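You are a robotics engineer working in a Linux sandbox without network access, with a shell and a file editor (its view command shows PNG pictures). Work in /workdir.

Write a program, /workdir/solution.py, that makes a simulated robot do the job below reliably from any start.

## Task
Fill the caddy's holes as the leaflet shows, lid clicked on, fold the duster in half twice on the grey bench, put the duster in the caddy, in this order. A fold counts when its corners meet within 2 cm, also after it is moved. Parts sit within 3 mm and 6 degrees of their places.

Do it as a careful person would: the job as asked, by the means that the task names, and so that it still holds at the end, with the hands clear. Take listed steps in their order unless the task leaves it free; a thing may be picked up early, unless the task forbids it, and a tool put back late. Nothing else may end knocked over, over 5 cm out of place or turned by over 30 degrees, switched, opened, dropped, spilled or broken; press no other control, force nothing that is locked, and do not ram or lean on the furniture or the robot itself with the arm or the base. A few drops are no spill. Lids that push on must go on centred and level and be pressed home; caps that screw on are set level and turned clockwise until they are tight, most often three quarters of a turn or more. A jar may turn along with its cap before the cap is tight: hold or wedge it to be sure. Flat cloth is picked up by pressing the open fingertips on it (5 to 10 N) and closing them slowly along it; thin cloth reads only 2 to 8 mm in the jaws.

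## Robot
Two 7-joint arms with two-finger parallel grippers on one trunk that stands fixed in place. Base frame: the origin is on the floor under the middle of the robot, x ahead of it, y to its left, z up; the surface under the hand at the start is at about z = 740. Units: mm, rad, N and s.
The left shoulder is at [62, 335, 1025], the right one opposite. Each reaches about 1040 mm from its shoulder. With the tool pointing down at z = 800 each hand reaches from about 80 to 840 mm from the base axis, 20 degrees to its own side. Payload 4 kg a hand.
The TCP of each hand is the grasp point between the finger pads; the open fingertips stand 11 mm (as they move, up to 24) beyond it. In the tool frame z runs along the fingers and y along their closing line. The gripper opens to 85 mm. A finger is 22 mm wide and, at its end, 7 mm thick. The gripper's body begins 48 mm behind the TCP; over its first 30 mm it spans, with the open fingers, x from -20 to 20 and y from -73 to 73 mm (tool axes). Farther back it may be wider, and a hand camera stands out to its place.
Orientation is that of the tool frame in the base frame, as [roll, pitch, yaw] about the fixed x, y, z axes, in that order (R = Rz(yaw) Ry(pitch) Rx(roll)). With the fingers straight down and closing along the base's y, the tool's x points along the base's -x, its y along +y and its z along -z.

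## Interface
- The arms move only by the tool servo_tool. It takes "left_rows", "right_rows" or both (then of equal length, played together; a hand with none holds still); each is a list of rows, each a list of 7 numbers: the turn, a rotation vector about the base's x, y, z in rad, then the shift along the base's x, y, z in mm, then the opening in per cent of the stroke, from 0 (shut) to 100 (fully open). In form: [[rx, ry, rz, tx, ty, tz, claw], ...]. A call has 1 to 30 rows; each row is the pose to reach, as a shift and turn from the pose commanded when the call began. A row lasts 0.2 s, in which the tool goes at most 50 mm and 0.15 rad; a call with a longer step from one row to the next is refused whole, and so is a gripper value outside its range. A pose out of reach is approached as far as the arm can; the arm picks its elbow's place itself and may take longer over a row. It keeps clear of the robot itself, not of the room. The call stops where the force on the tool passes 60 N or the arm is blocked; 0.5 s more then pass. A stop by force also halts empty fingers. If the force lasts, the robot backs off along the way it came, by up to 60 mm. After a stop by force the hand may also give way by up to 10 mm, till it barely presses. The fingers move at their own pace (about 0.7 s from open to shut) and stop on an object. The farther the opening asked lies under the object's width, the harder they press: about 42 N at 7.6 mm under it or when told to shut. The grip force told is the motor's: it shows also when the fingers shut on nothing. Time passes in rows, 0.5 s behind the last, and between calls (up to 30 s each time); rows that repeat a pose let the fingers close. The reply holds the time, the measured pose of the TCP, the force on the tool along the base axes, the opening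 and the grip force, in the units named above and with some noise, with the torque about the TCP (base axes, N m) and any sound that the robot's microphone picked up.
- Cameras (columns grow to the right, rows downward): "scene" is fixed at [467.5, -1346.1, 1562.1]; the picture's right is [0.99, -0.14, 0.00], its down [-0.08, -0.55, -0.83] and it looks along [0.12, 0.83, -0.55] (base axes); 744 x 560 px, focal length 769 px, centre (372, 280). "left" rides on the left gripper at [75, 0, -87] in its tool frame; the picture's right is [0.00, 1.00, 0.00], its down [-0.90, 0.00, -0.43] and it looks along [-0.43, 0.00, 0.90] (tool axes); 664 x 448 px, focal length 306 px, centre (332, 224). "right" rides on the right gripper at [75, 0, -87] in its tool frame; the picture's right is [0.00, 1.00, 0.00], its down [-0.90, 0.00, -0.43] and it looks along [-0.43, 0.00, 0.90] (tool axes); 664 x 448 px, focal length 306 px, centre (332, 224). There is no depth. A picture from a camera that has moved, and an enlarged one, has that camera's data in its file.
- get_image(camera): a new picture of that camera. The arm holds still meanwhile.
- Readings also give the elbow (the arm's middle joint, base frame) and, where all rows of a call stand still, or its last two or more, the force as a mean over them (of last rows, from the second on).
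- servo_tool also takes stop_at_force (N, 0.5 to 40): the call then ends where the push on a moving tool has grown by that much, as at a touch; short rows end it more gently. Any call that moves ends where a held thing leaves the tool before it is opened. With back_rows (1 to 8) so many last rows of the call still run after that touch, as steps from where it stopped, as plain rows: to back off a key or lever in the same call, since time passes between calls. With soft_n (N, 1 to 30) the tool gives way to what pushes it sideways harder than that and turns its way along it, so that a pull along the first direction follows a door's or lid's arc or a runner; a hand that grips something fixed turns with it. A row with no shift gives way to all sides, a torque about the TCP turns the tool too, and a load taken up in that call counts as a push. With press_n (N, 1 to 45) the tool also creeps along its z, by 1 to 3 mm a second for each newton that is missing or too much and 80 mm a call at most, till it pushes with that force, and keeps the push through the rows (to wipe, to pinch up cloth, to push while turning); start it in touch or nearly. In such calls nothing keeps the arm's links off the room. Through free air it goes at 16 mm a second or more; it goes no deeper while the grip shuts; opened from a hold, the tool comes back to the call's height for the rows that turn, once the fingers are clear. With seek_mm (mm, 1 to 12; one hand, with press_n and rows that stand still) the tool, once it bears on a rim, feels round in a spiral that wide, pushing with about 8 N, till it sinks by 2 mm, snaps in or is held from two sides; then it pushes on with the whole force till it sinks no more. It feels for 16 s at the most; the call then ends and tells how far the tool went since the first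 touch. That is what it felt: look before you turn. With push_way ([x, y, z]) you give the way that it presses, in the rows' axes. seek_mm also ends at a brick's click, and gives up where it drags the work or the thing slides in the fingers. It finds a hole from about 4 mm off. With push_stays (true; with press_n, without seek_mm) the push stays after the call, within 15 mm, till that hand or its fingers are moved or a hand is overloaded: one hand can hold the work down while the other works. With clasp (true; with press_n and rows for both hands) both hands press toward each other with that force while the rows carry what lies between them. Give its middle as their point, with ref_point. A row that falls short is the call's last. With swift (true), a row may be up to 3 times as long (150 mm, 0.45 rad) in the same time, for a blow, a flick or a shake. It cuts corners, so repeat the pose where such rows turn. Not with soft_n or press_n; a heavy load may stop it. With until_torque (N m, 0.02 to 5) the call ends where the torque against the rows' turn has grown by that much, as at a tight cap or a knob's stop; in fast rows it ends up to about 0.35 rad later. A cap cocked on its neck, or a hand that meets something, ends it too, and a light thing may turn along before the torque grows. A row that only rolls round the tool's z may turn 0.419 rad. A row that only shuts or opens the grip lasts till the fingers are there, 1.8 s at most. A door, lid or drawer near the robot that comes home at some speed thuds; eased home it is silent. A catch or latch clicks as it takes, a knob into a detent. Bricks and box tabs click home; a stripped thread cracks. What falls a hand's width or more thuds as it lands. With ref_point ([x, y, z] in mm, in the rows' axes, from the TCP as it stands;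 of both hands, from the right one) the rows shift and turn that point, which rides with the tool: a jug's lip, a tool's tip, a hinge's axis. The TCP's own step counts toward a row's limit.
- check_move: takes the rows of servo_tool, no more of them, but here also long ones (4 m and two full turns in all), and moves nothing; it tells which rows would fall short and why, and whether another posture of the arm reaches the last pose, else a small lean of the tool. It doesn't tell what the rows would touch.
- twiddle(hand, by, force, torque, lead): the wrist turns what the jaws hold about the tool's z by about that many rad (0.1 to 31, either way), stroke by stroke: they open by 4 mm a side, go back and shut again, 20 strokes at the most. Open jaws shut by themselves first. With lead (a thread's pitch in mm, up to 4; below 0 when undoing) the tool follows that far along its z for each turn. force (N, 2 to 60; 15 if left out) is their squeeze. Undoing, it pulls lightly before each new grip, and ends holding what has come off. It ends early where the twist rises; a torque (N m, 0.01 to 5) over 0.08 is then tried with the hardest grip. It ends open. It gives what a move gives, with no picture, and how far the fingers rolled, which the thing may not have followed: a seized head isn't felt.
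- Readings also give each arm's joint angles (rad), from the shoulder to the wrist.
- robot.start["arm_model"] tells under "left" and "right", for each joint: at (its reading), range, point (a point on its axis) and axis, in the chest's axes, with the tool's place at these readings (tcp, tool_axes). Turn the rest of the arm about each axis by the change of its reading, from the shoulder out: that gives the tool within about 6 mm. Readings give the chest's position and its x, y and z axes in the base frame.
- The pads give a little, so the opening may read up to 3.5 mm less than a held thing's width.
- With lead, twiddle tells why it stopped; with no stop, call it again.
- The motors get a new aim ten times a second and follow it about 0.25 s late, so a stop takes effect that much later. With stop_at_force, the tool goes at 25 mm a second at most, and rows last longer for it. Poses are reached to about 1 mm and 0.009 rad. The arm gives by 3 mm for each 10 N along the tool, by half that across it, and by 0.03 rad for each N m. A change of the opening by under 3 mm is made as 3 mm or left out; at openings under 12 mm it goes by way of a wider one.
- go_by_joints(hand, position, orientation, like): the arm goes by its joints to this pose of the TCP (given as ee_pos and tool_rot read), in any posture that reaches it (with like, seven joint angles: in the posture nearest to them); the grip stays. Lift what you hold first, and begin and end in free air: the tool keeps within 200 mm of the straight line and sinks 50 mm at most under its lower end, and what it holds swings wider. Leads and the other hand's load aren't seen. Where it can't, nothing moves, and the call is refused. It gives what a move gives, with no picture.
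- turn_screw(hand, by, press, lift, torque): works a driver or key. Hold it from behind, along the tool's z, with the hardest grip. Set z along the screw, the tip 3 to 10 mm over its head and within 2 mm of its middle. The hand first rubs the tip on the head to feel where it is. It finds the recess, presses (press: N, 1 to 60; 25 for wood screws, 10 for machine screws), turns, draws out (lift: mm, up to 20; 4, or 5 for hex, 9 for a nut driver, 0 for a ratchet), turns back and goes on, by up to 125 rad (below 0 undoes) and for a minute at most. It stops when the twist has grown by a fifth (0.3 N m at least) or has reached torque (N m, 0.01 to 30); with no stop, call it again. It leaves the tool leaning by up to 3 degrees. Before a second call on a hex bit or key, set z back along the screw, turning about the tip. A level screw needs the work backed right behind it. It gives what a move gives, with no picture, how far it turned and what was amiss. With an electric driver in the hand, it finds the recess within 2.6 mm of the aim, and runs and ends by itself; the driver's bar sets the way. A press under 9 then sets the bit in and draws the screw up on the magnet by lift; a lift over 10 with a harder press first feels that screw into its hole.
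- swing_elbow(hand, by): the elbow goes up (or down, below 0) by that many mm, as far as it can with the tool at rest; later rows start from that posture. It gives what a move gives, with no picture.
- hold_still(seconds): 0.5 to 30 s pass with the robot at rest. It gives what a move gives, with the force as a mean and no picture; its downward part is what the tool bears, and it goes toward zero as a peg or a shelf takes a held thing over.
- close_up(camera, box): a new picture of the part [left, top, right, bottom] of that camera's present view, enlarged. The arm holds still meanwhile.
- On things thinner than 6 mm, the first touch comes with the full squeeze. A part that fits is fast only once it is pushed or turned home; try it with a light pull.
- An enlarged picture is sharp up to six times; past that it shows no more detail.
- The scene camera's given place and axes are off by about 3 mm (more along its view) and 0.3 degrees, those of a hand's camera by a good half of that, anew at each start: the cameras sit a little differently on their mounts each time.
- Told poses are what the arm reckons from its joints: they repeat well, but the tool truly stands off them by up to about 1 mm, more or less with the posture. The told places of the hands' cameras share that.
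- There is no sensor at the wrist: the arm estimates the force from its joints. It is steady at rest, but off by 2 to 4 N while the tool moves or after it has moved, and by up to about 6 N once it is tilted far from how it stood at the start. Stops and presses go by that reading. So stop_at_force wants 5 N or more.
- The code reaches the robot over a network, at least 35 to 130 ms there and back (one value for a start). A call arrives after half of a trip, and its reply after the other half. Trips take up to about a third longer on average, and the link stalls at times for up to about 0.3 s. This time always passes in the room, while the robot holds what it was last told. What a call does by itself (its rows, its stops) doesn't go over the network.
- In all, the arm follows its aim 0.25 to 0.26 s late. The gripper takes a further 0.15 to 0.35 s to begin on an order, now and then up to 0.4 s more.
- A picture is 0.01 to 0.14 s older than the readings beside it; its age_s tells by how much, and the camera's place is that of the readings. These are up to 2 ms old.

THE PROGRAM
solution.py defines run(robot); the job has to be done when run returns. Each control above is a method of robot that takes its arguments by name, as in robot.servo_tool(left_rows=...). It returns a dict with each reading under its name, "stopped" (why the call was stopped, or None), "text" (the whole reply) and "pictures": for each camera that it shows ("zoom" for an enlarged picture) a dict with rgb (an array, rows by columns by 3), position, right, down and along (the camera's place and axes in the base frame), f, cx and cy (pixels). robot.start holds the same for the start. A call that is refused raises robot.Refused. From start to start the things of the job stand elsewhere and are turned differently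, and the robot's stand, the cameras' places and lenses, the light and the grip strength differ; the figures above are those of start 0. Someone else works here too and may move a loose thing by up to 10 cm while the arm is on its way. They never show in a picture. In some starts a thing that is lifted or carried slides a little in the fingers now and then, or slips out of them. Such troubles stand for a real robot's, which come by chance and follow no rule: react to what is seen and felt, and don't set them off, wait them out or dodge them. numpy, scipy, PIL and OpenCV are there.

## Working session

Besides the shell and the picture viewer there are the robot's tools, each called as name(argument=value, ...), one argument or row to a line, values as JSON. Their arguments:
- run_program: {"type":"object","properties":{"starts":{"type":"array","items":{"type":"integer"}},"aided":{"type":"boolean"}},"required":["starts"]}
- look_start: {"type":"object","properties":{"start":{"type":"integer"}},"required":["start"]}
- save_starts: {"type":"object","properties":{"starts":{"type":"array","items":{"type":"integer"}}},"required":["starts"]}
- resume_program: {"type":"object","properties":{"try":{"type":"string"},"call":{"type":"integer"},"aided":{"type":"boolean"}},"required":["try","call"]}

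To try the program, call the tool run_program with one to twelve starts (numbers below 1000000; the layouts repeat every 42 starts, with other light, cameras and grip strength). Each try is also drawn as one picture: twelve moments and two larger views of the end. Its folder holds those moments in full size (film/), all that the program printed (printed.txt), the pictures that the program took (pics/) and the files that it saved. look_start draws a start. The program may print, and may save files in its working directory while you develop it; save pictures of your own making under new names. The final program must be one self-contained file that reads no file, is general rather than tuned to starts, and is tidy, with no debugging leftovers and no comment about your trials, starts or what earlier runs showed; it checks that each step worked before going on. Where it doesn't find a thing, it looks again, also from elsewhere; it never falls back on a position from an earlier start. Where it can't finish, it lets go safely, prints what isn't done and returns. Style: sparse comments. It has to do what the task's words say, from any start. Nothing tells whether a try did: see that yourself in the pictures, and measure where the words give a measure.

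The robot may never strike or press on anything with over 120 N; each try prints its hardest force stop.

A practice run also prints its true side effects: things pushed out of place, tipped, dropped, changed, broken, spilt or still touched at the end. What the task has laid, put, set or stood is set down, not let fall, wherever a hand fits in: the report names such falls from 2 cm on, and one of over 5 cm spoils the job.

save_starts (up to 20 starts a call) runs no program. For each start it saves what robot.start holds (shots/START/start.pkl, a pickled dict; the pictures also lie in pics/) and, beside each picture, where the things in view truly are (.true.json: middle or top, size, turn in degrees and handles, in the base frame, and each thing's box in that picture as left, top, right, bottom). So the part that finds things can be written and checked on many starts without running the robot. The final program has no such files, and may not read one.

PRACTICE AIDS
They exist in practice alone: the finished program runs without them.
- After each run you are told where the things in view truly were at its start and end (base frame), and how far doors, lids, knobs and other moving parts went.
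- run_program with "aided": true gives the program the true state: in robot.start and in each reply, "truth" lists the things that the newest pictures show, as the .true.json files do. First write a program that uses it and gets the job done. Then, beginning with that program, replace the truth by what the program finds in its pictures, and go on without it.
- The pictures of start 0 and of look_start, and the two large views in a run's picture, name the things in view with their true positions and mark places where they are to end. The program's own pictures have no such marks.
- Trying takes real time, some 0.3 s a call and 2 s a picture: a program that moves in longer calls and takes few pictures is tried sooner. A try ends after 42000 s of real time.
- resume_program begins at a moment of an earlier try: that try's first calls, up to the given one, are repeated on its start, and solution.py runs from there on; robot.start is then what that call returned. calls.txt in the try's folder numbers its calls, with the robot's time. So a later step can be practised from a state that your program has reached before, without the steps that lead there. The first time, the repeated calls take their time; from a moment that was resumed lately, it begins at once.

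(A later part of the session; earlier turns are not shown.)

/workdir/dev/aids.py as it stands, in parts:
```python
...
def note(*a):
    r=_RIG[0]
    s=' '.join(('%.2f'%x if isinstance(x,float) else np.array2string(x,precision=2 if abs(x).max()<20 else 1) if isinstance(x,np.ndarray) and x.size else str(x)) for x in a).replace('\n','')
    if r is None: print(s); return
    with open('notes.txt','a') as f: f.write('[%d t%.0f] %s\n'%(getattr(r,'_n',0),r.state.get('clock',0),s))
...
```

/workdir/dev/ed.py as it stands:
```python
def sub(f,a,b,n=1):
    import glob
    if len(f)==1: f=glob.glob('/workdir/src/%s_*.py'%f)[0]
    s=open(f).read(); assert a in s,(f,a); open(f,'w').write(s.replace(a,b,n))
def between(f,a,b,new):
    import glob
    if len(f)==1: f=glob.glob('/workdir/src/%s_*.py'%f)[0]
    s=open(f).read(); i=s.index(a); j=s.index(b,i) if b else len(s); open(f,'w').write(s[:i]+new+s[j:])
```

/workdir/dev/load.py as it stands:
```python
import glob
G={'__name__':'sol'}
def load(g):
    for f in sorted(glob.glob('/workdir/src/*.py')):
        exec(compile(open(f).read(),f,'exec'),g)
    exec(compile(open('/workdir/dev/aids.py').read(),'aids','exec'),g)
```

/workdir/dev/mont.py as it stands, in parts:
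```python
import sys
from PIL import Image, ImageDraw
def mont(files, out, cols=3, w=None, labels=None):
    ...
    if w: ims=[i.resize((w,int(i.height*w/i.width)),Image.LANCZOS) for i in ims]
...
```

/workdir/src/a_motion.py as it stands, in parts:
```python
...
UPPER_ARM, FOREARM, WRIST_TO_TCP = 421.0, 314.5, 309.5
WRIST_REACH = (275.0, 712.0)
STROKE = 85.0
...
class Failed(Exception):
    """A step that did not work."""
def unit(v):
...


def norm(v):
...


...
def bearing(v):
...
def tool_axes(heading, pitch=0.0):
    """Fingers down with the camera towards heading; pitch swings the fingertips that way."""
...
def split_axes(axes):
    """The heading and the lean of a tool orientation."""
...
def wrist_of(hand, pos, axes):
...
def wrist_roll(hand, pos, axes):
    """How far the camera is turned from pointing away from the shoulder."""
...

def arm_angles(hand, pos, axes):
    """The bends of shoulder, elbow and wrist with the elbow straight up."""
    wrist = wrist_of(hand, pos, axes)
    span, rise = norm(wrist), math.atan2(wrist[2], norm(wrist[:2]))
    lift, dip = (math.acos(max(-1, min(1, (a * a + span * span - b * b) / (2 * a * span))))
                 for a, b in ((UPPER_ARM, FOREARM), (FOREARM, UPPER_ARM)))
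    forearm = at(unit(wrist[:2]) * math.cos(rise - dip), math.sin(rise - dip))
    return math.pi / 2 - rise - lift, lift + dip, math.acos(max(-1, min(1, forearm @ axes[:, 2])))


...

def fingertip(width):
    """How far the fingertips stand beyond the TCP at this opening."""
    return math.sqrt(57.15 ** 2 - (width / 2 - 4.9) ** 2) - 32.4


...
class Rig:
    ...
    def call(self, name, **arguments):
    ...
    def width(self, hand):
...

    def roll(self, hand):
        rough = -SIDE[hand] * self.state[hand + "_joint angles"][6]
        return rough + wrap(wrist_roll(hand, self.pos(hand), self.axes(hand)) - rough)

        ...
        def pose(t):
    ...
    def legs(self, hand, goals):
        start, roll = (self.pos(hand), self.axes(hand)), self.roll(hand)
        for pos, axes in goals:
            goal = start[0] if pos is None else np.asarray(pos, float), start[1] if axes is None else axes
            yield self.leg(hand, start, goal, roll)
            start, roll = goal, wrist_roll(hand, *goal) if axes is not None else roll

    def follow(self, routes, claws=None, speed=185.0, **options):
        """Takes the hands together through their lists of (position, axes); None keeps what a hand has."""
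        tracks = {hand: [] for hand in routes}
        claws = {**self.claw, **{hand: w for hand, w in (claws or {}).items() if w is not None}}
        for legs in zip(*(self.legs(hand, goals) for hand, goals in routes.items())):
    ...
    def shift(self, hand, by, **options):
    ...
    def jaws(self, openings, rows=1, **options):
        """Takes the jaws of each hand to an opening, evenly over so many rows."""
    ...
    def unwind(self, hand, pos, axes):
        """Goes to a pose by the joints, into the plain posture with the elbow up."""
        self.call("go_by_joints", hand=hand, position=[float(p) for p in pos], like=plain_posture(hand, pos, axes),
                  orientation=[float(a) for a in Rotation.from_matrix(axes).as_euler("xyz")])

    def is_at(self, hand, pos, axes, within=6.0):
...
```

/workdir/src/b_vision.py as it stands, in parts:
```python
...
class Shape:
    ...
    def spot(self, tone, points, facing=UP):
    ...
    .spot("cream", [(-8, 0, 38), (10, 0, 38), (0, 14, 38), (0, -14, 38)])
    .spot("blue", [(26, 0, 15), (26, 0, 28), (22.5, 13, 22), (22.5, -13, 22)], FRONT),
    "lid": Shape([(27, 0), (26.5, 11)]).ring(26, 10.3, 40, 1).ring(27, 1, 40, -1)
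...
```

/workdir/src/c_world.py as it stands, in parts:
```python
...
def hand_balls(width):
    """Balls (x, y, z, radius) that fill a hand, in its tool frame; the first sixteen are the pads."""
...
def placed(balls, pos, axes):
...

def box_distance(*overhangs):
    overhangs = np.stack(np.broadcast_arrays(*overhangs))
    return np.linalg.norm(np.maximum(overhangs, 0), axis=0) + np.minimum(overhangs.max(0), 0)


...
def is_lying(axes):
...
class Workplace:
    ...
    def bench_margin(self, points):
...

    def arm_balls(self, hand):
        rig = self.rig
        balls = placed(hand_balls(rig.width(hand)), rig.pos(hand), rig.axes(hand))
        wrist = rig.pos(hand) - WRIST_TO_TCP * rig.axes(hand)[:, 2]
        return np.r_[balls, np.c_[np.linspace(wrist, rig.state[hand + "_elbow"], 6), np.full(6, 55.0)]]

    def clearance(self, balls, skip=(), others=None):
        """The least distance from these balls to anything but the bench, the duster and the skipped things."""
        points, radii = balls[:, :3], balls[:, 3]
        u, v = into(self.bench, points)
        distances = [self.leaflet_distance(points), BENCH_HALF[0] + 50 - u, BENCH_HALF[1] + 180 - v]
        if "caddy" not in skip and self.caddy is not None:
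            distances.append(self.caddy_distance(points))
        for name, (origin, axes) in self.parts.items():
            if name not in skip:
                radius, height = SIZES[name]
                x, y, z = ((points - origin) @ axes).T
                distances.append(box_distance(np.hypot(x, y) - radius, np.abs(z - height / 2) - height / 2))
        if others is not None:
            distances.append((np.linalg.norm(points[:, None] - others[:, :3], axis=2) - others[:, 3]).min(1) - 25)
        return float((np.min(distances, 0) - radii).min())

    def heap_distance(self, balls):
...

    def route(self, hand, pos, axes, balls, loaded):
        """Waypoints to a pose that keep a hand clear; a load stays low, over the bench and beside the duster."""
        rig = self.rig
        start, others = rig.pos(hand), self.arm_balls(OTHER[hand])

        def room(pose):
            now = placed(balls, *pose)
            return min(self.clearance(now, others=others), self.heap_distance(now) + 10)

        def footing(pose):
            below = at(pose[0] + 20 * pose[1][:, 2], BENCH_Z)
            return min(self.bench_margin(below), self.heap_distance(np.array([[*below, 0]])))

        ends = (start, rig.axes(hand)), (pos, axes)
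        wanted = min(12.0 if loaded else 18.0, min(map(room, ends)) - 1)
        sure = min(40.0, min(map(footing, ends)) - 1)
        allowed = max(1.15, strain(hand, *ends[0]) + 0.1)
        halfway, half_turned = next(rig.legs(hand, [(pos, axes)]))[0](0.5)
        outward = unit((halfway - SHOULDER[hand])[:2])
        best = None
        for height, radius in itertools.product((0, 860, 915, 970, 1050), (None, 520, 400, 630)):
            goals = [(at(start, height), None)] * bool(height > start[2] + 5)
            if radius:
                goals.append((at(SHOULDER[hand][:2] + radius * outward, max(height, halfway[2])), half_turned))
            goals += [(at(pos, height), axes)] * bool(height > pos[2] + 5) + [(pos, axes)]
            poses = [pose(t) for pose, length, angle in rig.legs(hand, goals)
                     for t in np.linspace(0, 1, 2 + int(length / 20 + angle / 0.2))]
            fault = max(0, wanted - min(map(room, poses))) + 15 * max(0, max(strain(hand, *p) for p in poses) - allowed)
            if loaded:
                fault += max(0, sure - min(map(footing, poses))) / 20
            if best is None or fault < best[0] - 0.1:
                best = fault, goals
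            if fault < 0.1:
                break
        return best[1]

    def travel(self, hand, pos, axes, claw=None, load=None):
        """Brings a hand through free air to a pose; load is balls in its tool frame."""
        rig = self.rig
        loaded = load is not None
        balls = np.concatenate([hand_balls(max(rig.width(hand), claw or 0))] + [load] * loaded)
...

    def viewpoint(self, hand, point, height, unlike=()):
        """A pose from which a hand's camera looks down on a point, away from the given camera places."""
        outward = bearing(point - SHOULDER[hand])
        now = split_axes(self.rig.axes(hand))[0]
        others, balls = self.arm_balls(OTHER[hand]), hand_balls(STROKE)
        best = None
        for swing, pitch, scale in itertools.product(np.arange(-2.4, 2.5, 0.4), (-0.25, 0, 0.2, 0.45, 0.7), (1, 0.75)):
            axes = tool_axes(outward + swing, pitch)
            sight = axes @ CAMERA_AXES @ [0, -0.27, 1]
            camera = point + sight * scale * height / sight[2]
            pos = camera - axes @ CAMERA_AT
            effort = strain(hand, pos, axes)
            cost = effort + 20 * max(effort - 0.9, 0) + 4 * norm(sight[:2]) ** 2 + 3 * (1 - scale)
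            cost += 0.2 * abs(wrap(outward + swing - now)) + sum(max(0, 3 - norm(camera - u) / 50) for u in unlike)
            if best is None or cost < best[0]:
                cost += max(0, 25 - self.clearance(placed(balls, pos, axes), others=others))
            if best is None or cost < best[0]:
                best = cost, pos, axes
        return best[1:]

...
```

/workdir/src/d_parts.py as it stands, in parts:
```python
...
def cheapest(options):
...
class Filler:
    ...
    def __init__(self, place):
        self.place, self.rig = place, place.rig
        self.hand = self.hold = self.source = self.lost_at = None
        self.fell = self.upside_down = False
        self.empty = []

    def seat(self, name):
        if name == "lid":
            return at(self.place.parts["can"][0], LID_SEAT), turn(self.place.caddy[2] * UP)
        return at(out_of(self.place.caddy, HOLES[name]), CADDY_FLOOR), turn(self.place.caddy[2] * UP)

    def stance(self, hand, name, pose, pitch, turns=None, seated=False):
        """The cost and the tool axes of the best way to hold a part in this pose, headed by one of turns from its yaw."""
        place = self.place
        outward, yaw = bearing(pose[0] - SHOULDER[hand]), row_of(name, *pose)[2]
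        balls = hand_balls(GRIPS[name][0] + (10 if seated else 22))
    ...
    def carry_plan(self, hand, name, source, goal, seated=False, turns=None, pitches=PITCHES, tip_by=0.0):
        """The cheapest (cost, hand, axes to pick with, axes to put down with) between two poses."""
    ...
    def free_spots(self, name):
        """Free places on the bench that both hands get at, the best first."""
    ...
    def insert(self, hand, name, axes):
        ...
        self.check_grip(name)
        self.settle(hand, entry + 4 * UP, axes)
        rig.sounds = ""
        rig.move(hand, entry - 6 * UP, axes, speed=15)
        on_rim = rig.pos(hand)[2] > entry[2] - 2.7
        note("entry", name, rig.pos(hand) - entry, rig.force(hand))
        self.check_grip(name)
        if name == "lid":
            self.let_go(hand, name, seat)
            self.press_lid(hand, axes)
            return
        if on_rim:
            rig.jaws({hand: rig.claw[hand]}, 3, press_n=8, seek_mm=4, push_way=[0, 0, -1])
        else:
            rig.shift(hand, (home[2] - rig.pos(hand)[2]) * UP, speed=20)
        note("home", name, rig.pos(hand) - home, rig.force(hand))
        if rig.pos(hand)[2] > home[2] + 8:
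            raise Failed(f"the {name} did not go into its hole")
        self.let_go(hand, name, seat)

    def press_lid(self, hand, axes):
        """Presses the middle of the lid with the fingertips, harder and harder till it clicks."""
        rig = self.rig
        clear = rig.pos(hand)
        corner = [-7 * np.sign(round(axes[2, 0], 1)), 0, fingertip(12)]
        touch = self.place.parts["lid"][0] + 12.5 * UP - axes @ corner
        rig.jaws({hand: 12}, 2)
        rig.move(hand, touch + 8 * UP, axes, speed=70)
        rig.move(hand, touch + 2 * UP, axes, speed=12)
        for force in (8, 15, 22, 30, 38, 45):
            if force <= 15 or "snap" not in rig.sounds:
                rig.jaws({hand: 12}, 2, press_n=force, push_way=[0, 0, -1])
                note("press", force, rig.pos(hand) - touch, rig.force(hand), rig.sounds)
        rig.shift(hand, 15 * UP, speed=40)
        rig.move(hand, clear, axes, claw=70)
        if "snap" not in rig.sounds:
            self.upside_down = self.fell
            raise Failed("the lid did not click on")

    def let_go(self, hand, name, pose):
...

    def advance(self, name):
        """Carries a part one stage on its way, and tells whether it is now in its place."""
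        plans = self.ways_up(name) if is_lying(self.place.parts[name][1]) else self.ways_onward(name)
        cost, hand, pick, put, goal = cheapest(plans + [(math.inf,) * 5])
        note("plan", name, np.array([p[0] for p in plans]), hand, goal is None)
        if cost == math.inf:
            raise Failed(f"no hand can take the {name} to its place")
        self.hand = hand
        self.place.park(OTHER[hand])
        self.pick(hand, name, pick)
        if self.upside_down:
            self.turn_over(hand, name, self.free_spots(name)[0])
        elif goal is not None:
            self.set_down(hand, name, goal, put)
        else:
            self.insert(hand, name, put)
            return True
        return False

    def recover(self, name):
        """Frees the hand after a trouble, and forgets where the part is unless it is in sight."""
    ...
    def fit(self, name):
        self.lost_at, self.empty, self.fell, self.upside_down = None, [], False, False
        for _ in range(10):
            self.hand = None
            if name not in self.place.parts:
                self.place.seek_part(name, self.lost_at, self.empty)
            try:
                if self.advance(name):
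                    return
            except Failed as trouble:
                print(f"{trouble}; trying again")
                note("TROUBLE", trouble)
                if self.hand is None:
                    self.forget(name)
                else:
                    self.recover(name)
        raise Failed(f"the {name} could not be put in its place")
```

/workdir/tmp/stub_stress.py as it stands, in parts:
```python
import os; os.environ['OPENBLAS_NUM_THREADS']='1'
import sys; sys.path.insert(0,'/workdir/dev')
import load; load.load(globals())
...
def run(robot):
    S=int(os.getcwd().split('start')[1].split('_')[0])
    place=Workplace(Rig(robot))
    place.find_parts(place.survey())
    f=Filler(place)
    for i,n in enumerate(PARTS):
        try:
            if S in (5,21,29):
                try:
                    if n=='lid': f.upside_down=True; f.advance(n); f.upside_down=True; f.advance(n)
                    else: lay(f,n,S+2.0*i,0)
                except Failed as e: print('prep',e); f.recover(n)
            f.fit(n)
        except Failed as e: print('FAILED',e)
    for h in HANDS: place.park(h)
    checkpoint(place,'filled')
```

```bash
cd /workdir && python3 - <<'E'
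import sys; sys.path.insert(0,'/workdir/dev')
from ed import *
between('a','def arm_angles','def fingertip','''def hinge(index, angle):
    """The turn of one joint: even joints roll about the link, odd ones bend it."""
    c, s = math.cos(angle), math.sin(angle)
    return np.array([[c, 0, s], [0, 1, 0], [-s, 0, c]] if index % 2 else [[c, -s, 0], [s, c, 0], [0, 0, 1]])


def senses(hand):
    return np.array([-SIDE[hand], 1, SIDE[hand], 1, SIDE[hand], 1, SIDE[hand]])


def chain(hand, joints):
    """The places and axes of an arm's joints, and the pose of its tool."""
    frame, point, points, axes = np.eye(3), SHOULDER[hand], [], []
    for index, (sense, length) in enumerate(zip(senses(hand), (0, 0, UPPER_ARM, 0, FOREARM, 0, WRIST_TO_TCP))):
        points.append(point)
        axes.append(sense * frame[:, 2 - index % 2])
        frame = frame @ hinge(index, sense * joints[index])
        point = point + length * frame[:, 2]
    return np.array(points), np.array(axes), point, frame * [-1, -1, 1]


def rehearse(hand, joints, poses):
    """The postures that an arm takes on its way through these closely spaced poses."""
    postures = []
    for pos, axes in poses:
        for _ in range(2):
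            points, hinges, tcp, tool = chain(hand, joints)
            jacobian = np.r_[np.cross(hinges, tcp - points).T / 1000, hinges.T]
            error = np.r_[(pos - tcp) / 1000, np.cross(tool.T, axes.T).sum(0) / 2]
            joints = joints + jacobian.T @ np.linalg.solve(jacobian @ jacobian.T + 1e-4 * np.eye(6), error)
        postures.append(joints)
    return postures


def plain_posture(hand, pos, axes):
    """The joint angles for a pose with the elbow straight up."""
    wrist = wrist_of(hand, pos, axes)
    span, rise = norm(wrist), math.atan2(wrist[2], norm(wrist[:2]))
    lift, dip = (math.acos(max(-1, min(1, (a * a + span * span - b * b) / (2 * a * span))))
                 for a, b in ((UPPER_ARM, FOREARM), (FOREARM, UPPER_ARM)))
    rest = (hinge(0, bearing(wrist)) @ hinge(1, math.pi / 2 - rise + dip)).T @ axes * [-1, -1, 1]
    return senses(hand) * [bearing(wrist), math.pi / 2 - rise - lift, 0, lift + dip, bearing(rest[:, 2]),
                           math.acos(max(-1, min(1, rest[2, 2]))), math.atan2(rest[2, 1], -rest[2, 0])]


def joint_strain(joints):
    """Zero for an easy posture, one or more near the end of a joint's range or with a joint stretched straight."""
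    swing, shoulder, twist, elbow, spin, bend, roll = joints
    return max(0.0, 1 + max((0.51 - elbow) / 0.53, (elbow - 2.42) / 0.17, (0.2 - bend) / 0.25, (bend - 1.96) / 0.2,
                            (abs(roll) - 2.6) / 0.7, (max(abs(spin), abs(twist), abs(swing) + 0.6) - 2.5) / 0.8))


def strain(hand, pos, axes):
    wrist, joints = wrist_of(hand, pos, axes), plain_posture(hand, pos, axes)
    return max(joint_strain(joints), 1 + (norm(wrist) - WRIST_REACH) / 70, 1 + (170 - norm(wrist[:2])) / 60,
               1 + (0.06 - joints[1]) / 0.15)


''')
sub('a','WRIST_REACH = (275.0, 712.0)','WRIST_REACH = 712.0')
sub('a','''    def roll(self, hand):
        rough = -SIDE[hand] * self.state[hand + "_joint angles"][6]
''','''    def joints(self, hand):
        return np.array(self.state[hand + "_joint angles"], float)

    def roll(self, hand):
        _, _, twist, _, spin, bend, roll = self.joints(hand)
        rough = -SIDE[hand] * (roll + spin * max(math.cos(bend), 0))
''')
sub('a','''            start, roll = goal, wrist_roll(hand, *goal) if axes is not None else roll
''','''            start, roll = goal, wrist_roll(hand, *goal) if axes is not None else roll

    def poses_along(self, hand, goals):
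        return [pose(t) for pose, length, angle in self.legs(hand, goals)
                for t in np.linspace(0, 1, 2 + int(length / 20 + angle / 0.2))]
''')
sub('a','like=plain_posture(hand, pos, axes),\n                  orientation','like=plain_posture(hand, pos, axes).tolist(),\n                  orientation')
between('c','    def arm_balls','    def clearance','''    def arm_balls(self, hand):
        rig = self.rig
        return np.r_[placed(hand_balls(rig.width(hand)), rig.pos(hand), rig.axes(hand)), forearm_balls(hand, rig.joints(hand))]

''')
sub('c','''def box_distance''','''def forearm_balls(hand, joints):
    points = chain(hand, joints)[0]
    return np.c_[np.linspace(points[5], points[3], 6), np.linspace(55, 70, 6)]


def box_distance''')
between('c','    def route(','    def viewpoint','''    def route(self, hand, pos, axes, balls, loaded):
        """The fault and the waypoints of the best way to a pose; a load stays low, over the bench and beside the duster."""
        rig = self.rig
        start, others = rig.pos(hand), self.arm_balls(OTHER[hand])

        def room(pose):
            now = placed(balls, *pose)
            return min(self.clearance(now, others=others), self.heap_distance(now) + 10)

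        def ease(joints):
            return min(self.clearance(forearm_balls(hand, joints), others=others) - 10, 60 * (1.25 - joint_strain(joints)))

        def footing(pose):
            below = at(pose[0] + 20 * pose[1][:, 2], BENCH_Z)
            return min(self.bench_margin(below), self.heap_distance(np.array([[*below, 0]])))

        ends = (start, rig.axes(hand)), (pos, axes)
        wanted = min(12.0 if loaded else 18.0, min(map(room, ends)) - 1)
        sure, easy = min(40.0, min(map(footing, ends)) - 1), min(0.0, ease(rig.joints(hand)) - 3)
        halfway, half_turned = next(rig.legs(hand, [(pos, axes)]))[0](0.5)
        outward = unit((halfway - SHOULDER[hand])[:2])
        upright = tool_axes(split_axes(half_turned)[0])
        best = math.inf, None
        for height, (radius, turned) in itertools.product(
                (0, 860, 915, 970, 1050), ((0, None), (520, half_turned), (400, half_turned), (630, half_turned), (520, upright))):
            goals = [(at(start, height), None)] * bool(height > start[2] + 5)
            if radius:
                goals.append((at(SHOULDER[hand][:2] + radius * outward, max(height, halfway[2])), turned))
            goals += [(at(pos, height), axes)] * bool(height > pos[2] + 5) + [(pos, axes)]
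            poses = rig.poses_along(hand, goals)
            fault = max(0, wanted - min(map(room, poses)))
            if loaded:
                fault += max(0, sure - min(map(footing, poses))) / 20
            if fault < best[0] - 0.1:
                fault += max(0, easy - min(map(ease, rehearse(hand, rig.joints(hand), poses))))
            if fault < best[0] - 0.1:
                best = fault, goals
            if fault < 0.1:
                break
        return best

    def travel(self, hand, pos, axes, claw=None, load=None):
        """Brings a hand through free air to a pose; load is balls in its tool frame."""
        rig = self.rig
        loaded = load is not None
        balls = np.concatenate([hand_balls(max(rig.width(hand), claw or 0))] + [load] * loaded)
        if rig.is_at(hand, pos, axes, 1.0) and claw in (None, rig.claw[hand]):
            return
        for attempt in range(3):
            if attempt == 2 and not loaded:
                self.unwind(hand)
            self.straighten(hand, 40 if attempt == 0 else 2)
            fault, goals = self.route(hand, pos, axes, balls, loaded)
            if fault > 4:
                note("ROUTE fault", hand, attempt, float(fault), pos, rig.joints(hand))
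            if fault > (4, 8, 16)[attempt]:
                continue
            held = rig.width(hand)
            rig.follow({hand: goals}, {hand: claw}, 140 if loaded else 185)
            if loaded and rig.width(hand) < held - 2.5:
                raise Failed("the load left the fingers")
            if rig.is_at(hand, pos, axes):
                return
        raise Failed(f"the {hand} hand did not reach its place")

    def straighten(self, hand, sag):
        """Brings an arm's elbow back up if it has sunk by more than sag."""
        rig = self.rig
        top = chain(hand, plain_posture(hand, rig.pos(hand), rig.axes(hand)))[0][3, 2]
        sunk = top - chain(hand, rig.joints(hand))[0][3, 2]
        if sunk > sag:
            with contextlib.suppress(rig.robot.Refused):
                rig.call("swing_elbow", hand=hand, by=float(sunk))

    def unwind(self, hand):
        """Lifts an empty hand well clear and brings its arm back into the plain posture."""
        rig = self.rig
        rig.shift(hand, max(0.0, 1030 - rig.pos(hand)[2]) * UP)
        with contextlib.suppress(rig.robot.Refused):
            rig.unwind(hand, np.array([460.0, 310.0 * SIDE[hand], 1060.0]), tool_axes(0.0))

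    def park(self, hand):
        if norm(self.rig.pos(hand) - PARK[hand][0]) > 10:
            self.travel(hand, *PARK[hand], claw=STROKE)

''')
sub('d','''        if name == "lid":
            self.let_go(hand, name, seat)
            self.press_lid(hand, axes)
            return
        if on_rim:
            rig.jaws({hand: rig.claw[hand]}, 3, press_n=8, seek_mm=4, push_way=[0, 0, -1])
        else:
''','''        if on_rim:
            rig.shift(hand, 3 * UP)
            self.feel_round(hand)
        elif name != "lid":
''')
sub('d','''        self.let_go(hand, name, seat)

''','''        self.let_go(hand, name, seat)
        if name == "lid":
            self.press_lid(hand, axes)

    def feel_round(self, hand):
        self.rig.jaws({hand: self.rig.claw[hand]}, 2, press_n=8, seek_mm=4, push_way=[0, 0, -1])

''')
sub('d','''            if force <= 15 or "snap" not in rig.sounds:
''','''            if force == 15 and rig.pos(hand)[2] > touch[2] + 3.5:
                self.feel_round(hand)
            if force <= 15 or "snap" not in rig.sounds:
''')
sub('b','''.spot("blue", [(26, 0, 15), (26, 0, 28), (22.5, 13, 22), (22.5, -13, 22)], FRONT),''','''.spot("blue", [(26, 0, 15), (26, 0, 28), (22.5, 13, 22), (22.5, -13, 22), (26, 0, 5)], FRONT)
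    .spot("steel", [(25, 0, 38)], FRONT),''')
between('d','    def advance','''        self.hand = hand
''','''    def ways_aside(self, name):
        """Plans that stand a part on a free spot."""
        goals = [(spot, np.eye(3)) for spot in self.free_spots(None)[:12:6]]
        return [(*self.carry_plan(hand, name, self.place.parts[name], goal), goal) for goal in goals for hand in HANDS]

    def advance(self, name):
        """Carries a part one stage on its way, or a neighbour out of the way; tells whether the part is in its place."""
        parts = self.place.parts
        plans = [(*plan, name) for plan in (self.ways_up if is_lying(parts[name][1]) else self.ways_onward)(name)]
        for other in PARTS[PARTS.index(name) + 1:]:
            blocked = all(plan[0] == math.inf for plan in plans)
            if blocked and other in parts and not is_lying(parts[other][1]) and norm(parts[other][0] - parts[name][0]) < 110:
                plans += [(*plan, other) for plan in self.ways_aside(other)]
        cost, hand, pick, put, goal, name = cheapest(plans + [(math.inf, None, None, None, None, name)])
        note("plan", name, np.array([p[0] for p in plans]), hand, goal is None)
        if cost == math.inf:
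            raise Failed(f"no hand can take the {name} to its place")
''')
sub('d','''        self.hand = hand
''','''        self.hand, self.part = hand, name
''')
sub('d','''                    self.recover(name)''','''                    self.recover(self.part)''')
sub('d','self.hand = self.hold = self.source','self.hand = self.part = self.hold = self.source')
E
cat > tmp/t7.py <<'E'
import sys,pickle,time; sys.path.insert(0,'/workdir/dev')
from env import *
np.set_printoptions(precision=2)
log=pickle.load(open('/workdir/runs/014_start2/kin.pkl','rb'))
E=[];t=time.time();n=0;bad=0
for q0,p0,tr,q1,ok,el in log:
    E.append(abs(rehearse('right',np.array(q0),[x[:2] for x in tr])[-1]-q1).max()); n+=len(tr)
    for h in HANDS:
        p=tr[-1][0]*[1,-SIDE[h],1]; q=plain_posture(h,p,tr[-1][1]); c=chain(h,q)
        if q[3]>0.01: assert norm(c[2]-p)<1e-3 and abs(c[3]-tr[-1][1]).max()<1e-6
    r=q1[6]+q1[4]*max(math.cos(q1[5]),0); bad=max(bad,abs(r-wrist_roll('right',*tr[-1][:2])))
print(np.percentile(E,[50,90,100]),(time.time()-t)/n,bad)
E
python3 tmp/t7.py; sed -i 's/if S in (5,21,29)/if S in (5,21,29,12)/' tmp/stub_stress.py; cp tmp/stub_stress.py solution.py
```

```text
[0.02 0.22 3.14] 0.00023052926561286082 1.1105089480916361
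```

run_program(
  starts=[3,5,21,29],
  aided=true,
)

```text
start 3: the program ran to its end; ended at 356 s after 197 calls; force stops 0; side effects: none; picture: runs/015_start3/film.png
truly, at the start (base frame, mm): wooden caddy middle [450.0, -322.0, 757.0], turned -63.0 degrees; blue polish can middle [492.0, 36.0, 761.0], turned -165.0 degrees; white lime stick middle [416.0, 9.0, 768.0], turned -13.0 degrees; red rouge bar middle [379.0, 295.0, 771.0], turned -24.0 degrees; dabbing brush middle [316.0, 66.0, 781.0], turned -57.0 degrees; can lid middle [271.0, 341.0, 745.0], turned -16.0 degrees; duster middle [559.0, 255.0, 759.0], its own corners [[562.0, 352.0, 741.0], [559.0, 275.0, 740.0], [546.0, 114.0, 741.0], [571.0, 152.0, 770.0]], 18% lying open; grey bench top [575.0, -80.0, 740.0], turned -90.0 degrees; caddy top [488.0, -303.0, 746.0], turned -63.0 degrees; leaflet middle [801.0, 1.0, 873.0], turned -90.0 degrees
truly, at the end (base frame, mm): wooden caddy middle [453.0, -325.0, 757.0], turned -62.0 degrees; blue polish can middle [318.0, -312.0, 767.0], turned 163.0 degrees; white lime stick middle [348.0, -370.0, 774.0], turned -120.0 degrees; red rouge bar middle [373.0, -415.0, 777.0], turned -152.0 degrees; dabbing brush middle [394.0, -457.0, 788.0], turned 27.0 degrees; can lid middle [318.0, -312.0, 786.0], turned -19.0 degrees; duster middle [559.0, 255.0, 759.0], its own corners [[562.0, 352.0, 741.0], [559.0, 275.0, 740.0], [546.0, 114.0, 741.0], [571.0, 152.0, 770.0]], 18% lying open; grey bench top [575.0, -80.0, 740.0], turned -90.0 degrees; caddy top [490.0, -305.0, 746.0], turned -62.0 degrees
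the load left the fingers; trying again
the can is not in the jaws; trying again
the load left the fingers; trying again
the bar is not where it was; trying again
the brush is not where it was; trying again

start 5: the program crashed; ended at 92 s after 50 calls; force stops 0; side effects: none; picture: runs/015_start5/film.png
truly, at the start (base frame, mm): wooden caddy middle [559.0, -523.0, 757.0], turned 161.0 degrees; blue polish can middle [435.0, -126.0, 761.0], turned 12.0 degrees; white lime stick middle [447.0, -248.0, 768.0], turned 166.0 degrees; red rouge bar middle [406.0, 65.0, 771.0], turned 19.0 degrees; dabbing brush middle [371.0, -206.0, 781.0], turned -175.0 degrees; can lid middle [479.0, -22.0, 745.0], turned -36.0 degrees; duster middle [637.0, 156.0, 760.0], its own corners [[661.0, 252.0, 741.0], [633.0, 172.0, 741.0], [598.0, 20.0, 741.0], [677.0, 135.0, 741.0]], 21% lying open; grey bench top [675.0, -180.0, 740.0], turned -90.0 degrees; caddy top [546.0, -562.0, 746.0], turned 161.0 degrees
truly, at the end (base frame, mm): wooden caddy middle [559.0, -523.0, 757.0], turned 161.0 degrees; blue polish can middle [416.0, 208.0, 766.0], turned 17.0 degrees; white lime stick middle [447.0, -248.0, 768.0], turned 166.0 degrees; red rouge bar middle [406.0, 65.0, 771.0], turned 19.0 degrees; dabbing brush middle [371.0, -206.0, 781.0], turned -175.0 degrees; can lid middle [479.0, -22.0, 745.0], turned -36.0 degrees; duster middle [637.0, 156.0, 760.0], its own corners [[661.0, 252.0, 741.0], [633.0, 172.0, 741.0], [598.0, 20.0, 741.0], [677.0, 135.0, 741.0]], 21% lying open; grey bench top [675.0, -180.0, 740.0], turned -90.0 degrees; caddy top [546.0, -562.0, 746.0], turned 161.0 degrees
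FAILED the can was not found
Traceback (most recent call last):
  File "solution.py", line 19, in run
    if n=='lid': f.upside_down=True; f.advance(n); f.upside_down=True; f.advance(n)
                                     ~~~~~~~~~^^^
  File "/workdir/src/d_parts.py", line 314, in advance
    plans = [(*plan, name) for plan in (self.ways_up if is_lying(parts[name][1]) else self.ways_onward)(name)]
                                       ~~~~~~~~~~~~~~~~~~~~~~~~~~~~~~~~~~~~~~~~~~~~~~~~~~~~~~~~~~~~~~~~^^^^^^
  File "/workdir/src/d_parts.py", line 89, in ways_onward
    source, seat = self.place.parts[name], self.seat(name)
                                           ~~~~~~~~~^^^^^^
  File "/workdir/src/d_parts.py", line 39, in seat
    return at(self.place.parts["can"][0], LID_SEAT), turn(self.place.caddy[2] * UP)
              ~~~~~~~~~~~~~~~~^^^^^^^
KeyError: 'can'

start 21: the program ran to its end; ended at 895 s after 495 calls; force stops 0; side effects: none; picture: runs/015_start21/film.png
truly, at the start (base frame, mm): wooden caddy middle [560.0, -427.0, 757.0], turned -147.0 degrees; blue polish can middle [440.0, 119.0, 761.0], turned -165.0 degrees; white lime stick middle [455.0, -145.0, 768.0], turned 70.0 degrees; red rouge bar middle [416.0, -15.0, 771.0], turned 55.0 degrees; dabbing brush middle [384.0, -122.0, 781.0], turned -94.0 degrees; can lid middle [436.0, 245.0, 745.0], turned -158.0 degrees; duster middle [651.0, 141.0, 760.0], its own corners [[682.0, 242.0, 741.0], [663.0, 145.0, 741.0], [612.0, 3.0, 741.0], [648.0, 116.0, 756.0]], 19% lying open; grey bench top [675.0, -180.0, 740.0], turned -90.0 degrees; caddy top [583.0, -462.0, 746.0], turned -147.0 degrees
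truly, at the end (base frame, mm): wooden caddy middle [558.0, -430.0, 757.0], turned -146.0 degrees; white lime stick middle [502.0, -331.0, 774.0], turned 67.0 degrees; red rouge bar middle [459.0, -359.0, 777.0], turned -146.0 degrees; dabbing brush middle [420.0, -386.0, 787.0], turned -99.0 degrees; duster middle [651.0, 141.0, 760.0], its own corners [[682.0, 242.0, 741.0], [663.0, 145.0, 741.0], [612.0, 3.0, 741.0], [648.0, 116.0, 756.0]], 19% lying open; grey bench top [675.0, -180.0, 740.0], turned -90.0 degrees; caddy top [581.0, -464.0, 746.0], turned -146.0 degrees
the can is not in the jaws; trying again
the lid did not click on; trying again
the open can is not where it was; trying again
the open can is not where it was; trying again
the open can is not where it was; trying again
the open can is not where it was; trying again
the open can is not where it was; trying again
the open can is not where it was; trying again
the open can is not where it was; trying again
the open can is not where it was; trying again
the open can is not where it was; trying again
FAILED the lid could not be put in its place
the stick is not where it was; trying again

start 29: the program ran to its end; ended at 359 s after 199 calls; force stops 0; side effects: none; picture: runs/015_start29/film.png
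truly, at the start (base frame, mm): wooden caddy middle [512.0, -475.0, 757.0], turned 29.0 degrees; blue polish can middle [410.0, 270.0, 761.0], turned 39.0 degrees; white lime stick middle [367.0, -131.0, 768.0], turned 9.0 degrees; red rouge bar middle [380.0, 129.0, 771.0], turned 127.0 degrees; dabbing brush middle [371.0, -18.0, 781.0], turned 119.0 degrees; can lid middle [441.0, -221.0, 745.0], turned -161.0 degrees; duster middle [606.0, 173.0, 757.0], its own corners [[640.0, 261.0, 741.0], [615.0, 169.0, 741.0], [561.0, 26.0, 741.0], [699.0, 137.0, 741.0]], 23% lying open; grey bench top [625.0, -180.0, 740.0], turned -90.0 degrees; caddy top [492.0, -439.0, 746.0], turned 29.0 degrees; leaflet middle [817.0, -178.0, 873.0], turned -89.0 degrees
truly, at the end (base frame, mm): wooden caddy middle [512.0, -476.0, 757.0], turned 29.0 degrees; blue polish can middle [503.0, -610.0, 767.0], turned -43.0 degrees; white lime stick middle [561.0, -578.0, 774.0], turned 10.0 degrees; red rouge bar middle [605.0, -555.0, 777.0], turned 29.0 degrees; dabbing brush middle [645.0, -531.0, 787.0], turned 103.0 degrees; can lid middle [503.0, -610.0, 786.0], turned -142.0 degrees; duster middle [606.0, 173.0, 757.0], its own corners [[640.0, 261.0, 741.0], [615.0, 169.0, 741.0], [561.0, 26.0, 741.0], [699.0, 137.0, 741.0]], 23% lying open; grey bench top [625.0, -180.0, 740.0], turned -90.0 degrees; caddy top [492.0, -439.0, 746.0], turned 29.0 degrees
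prep the load left the fingers
prep the lid is not in the jaws
nolay brush
```

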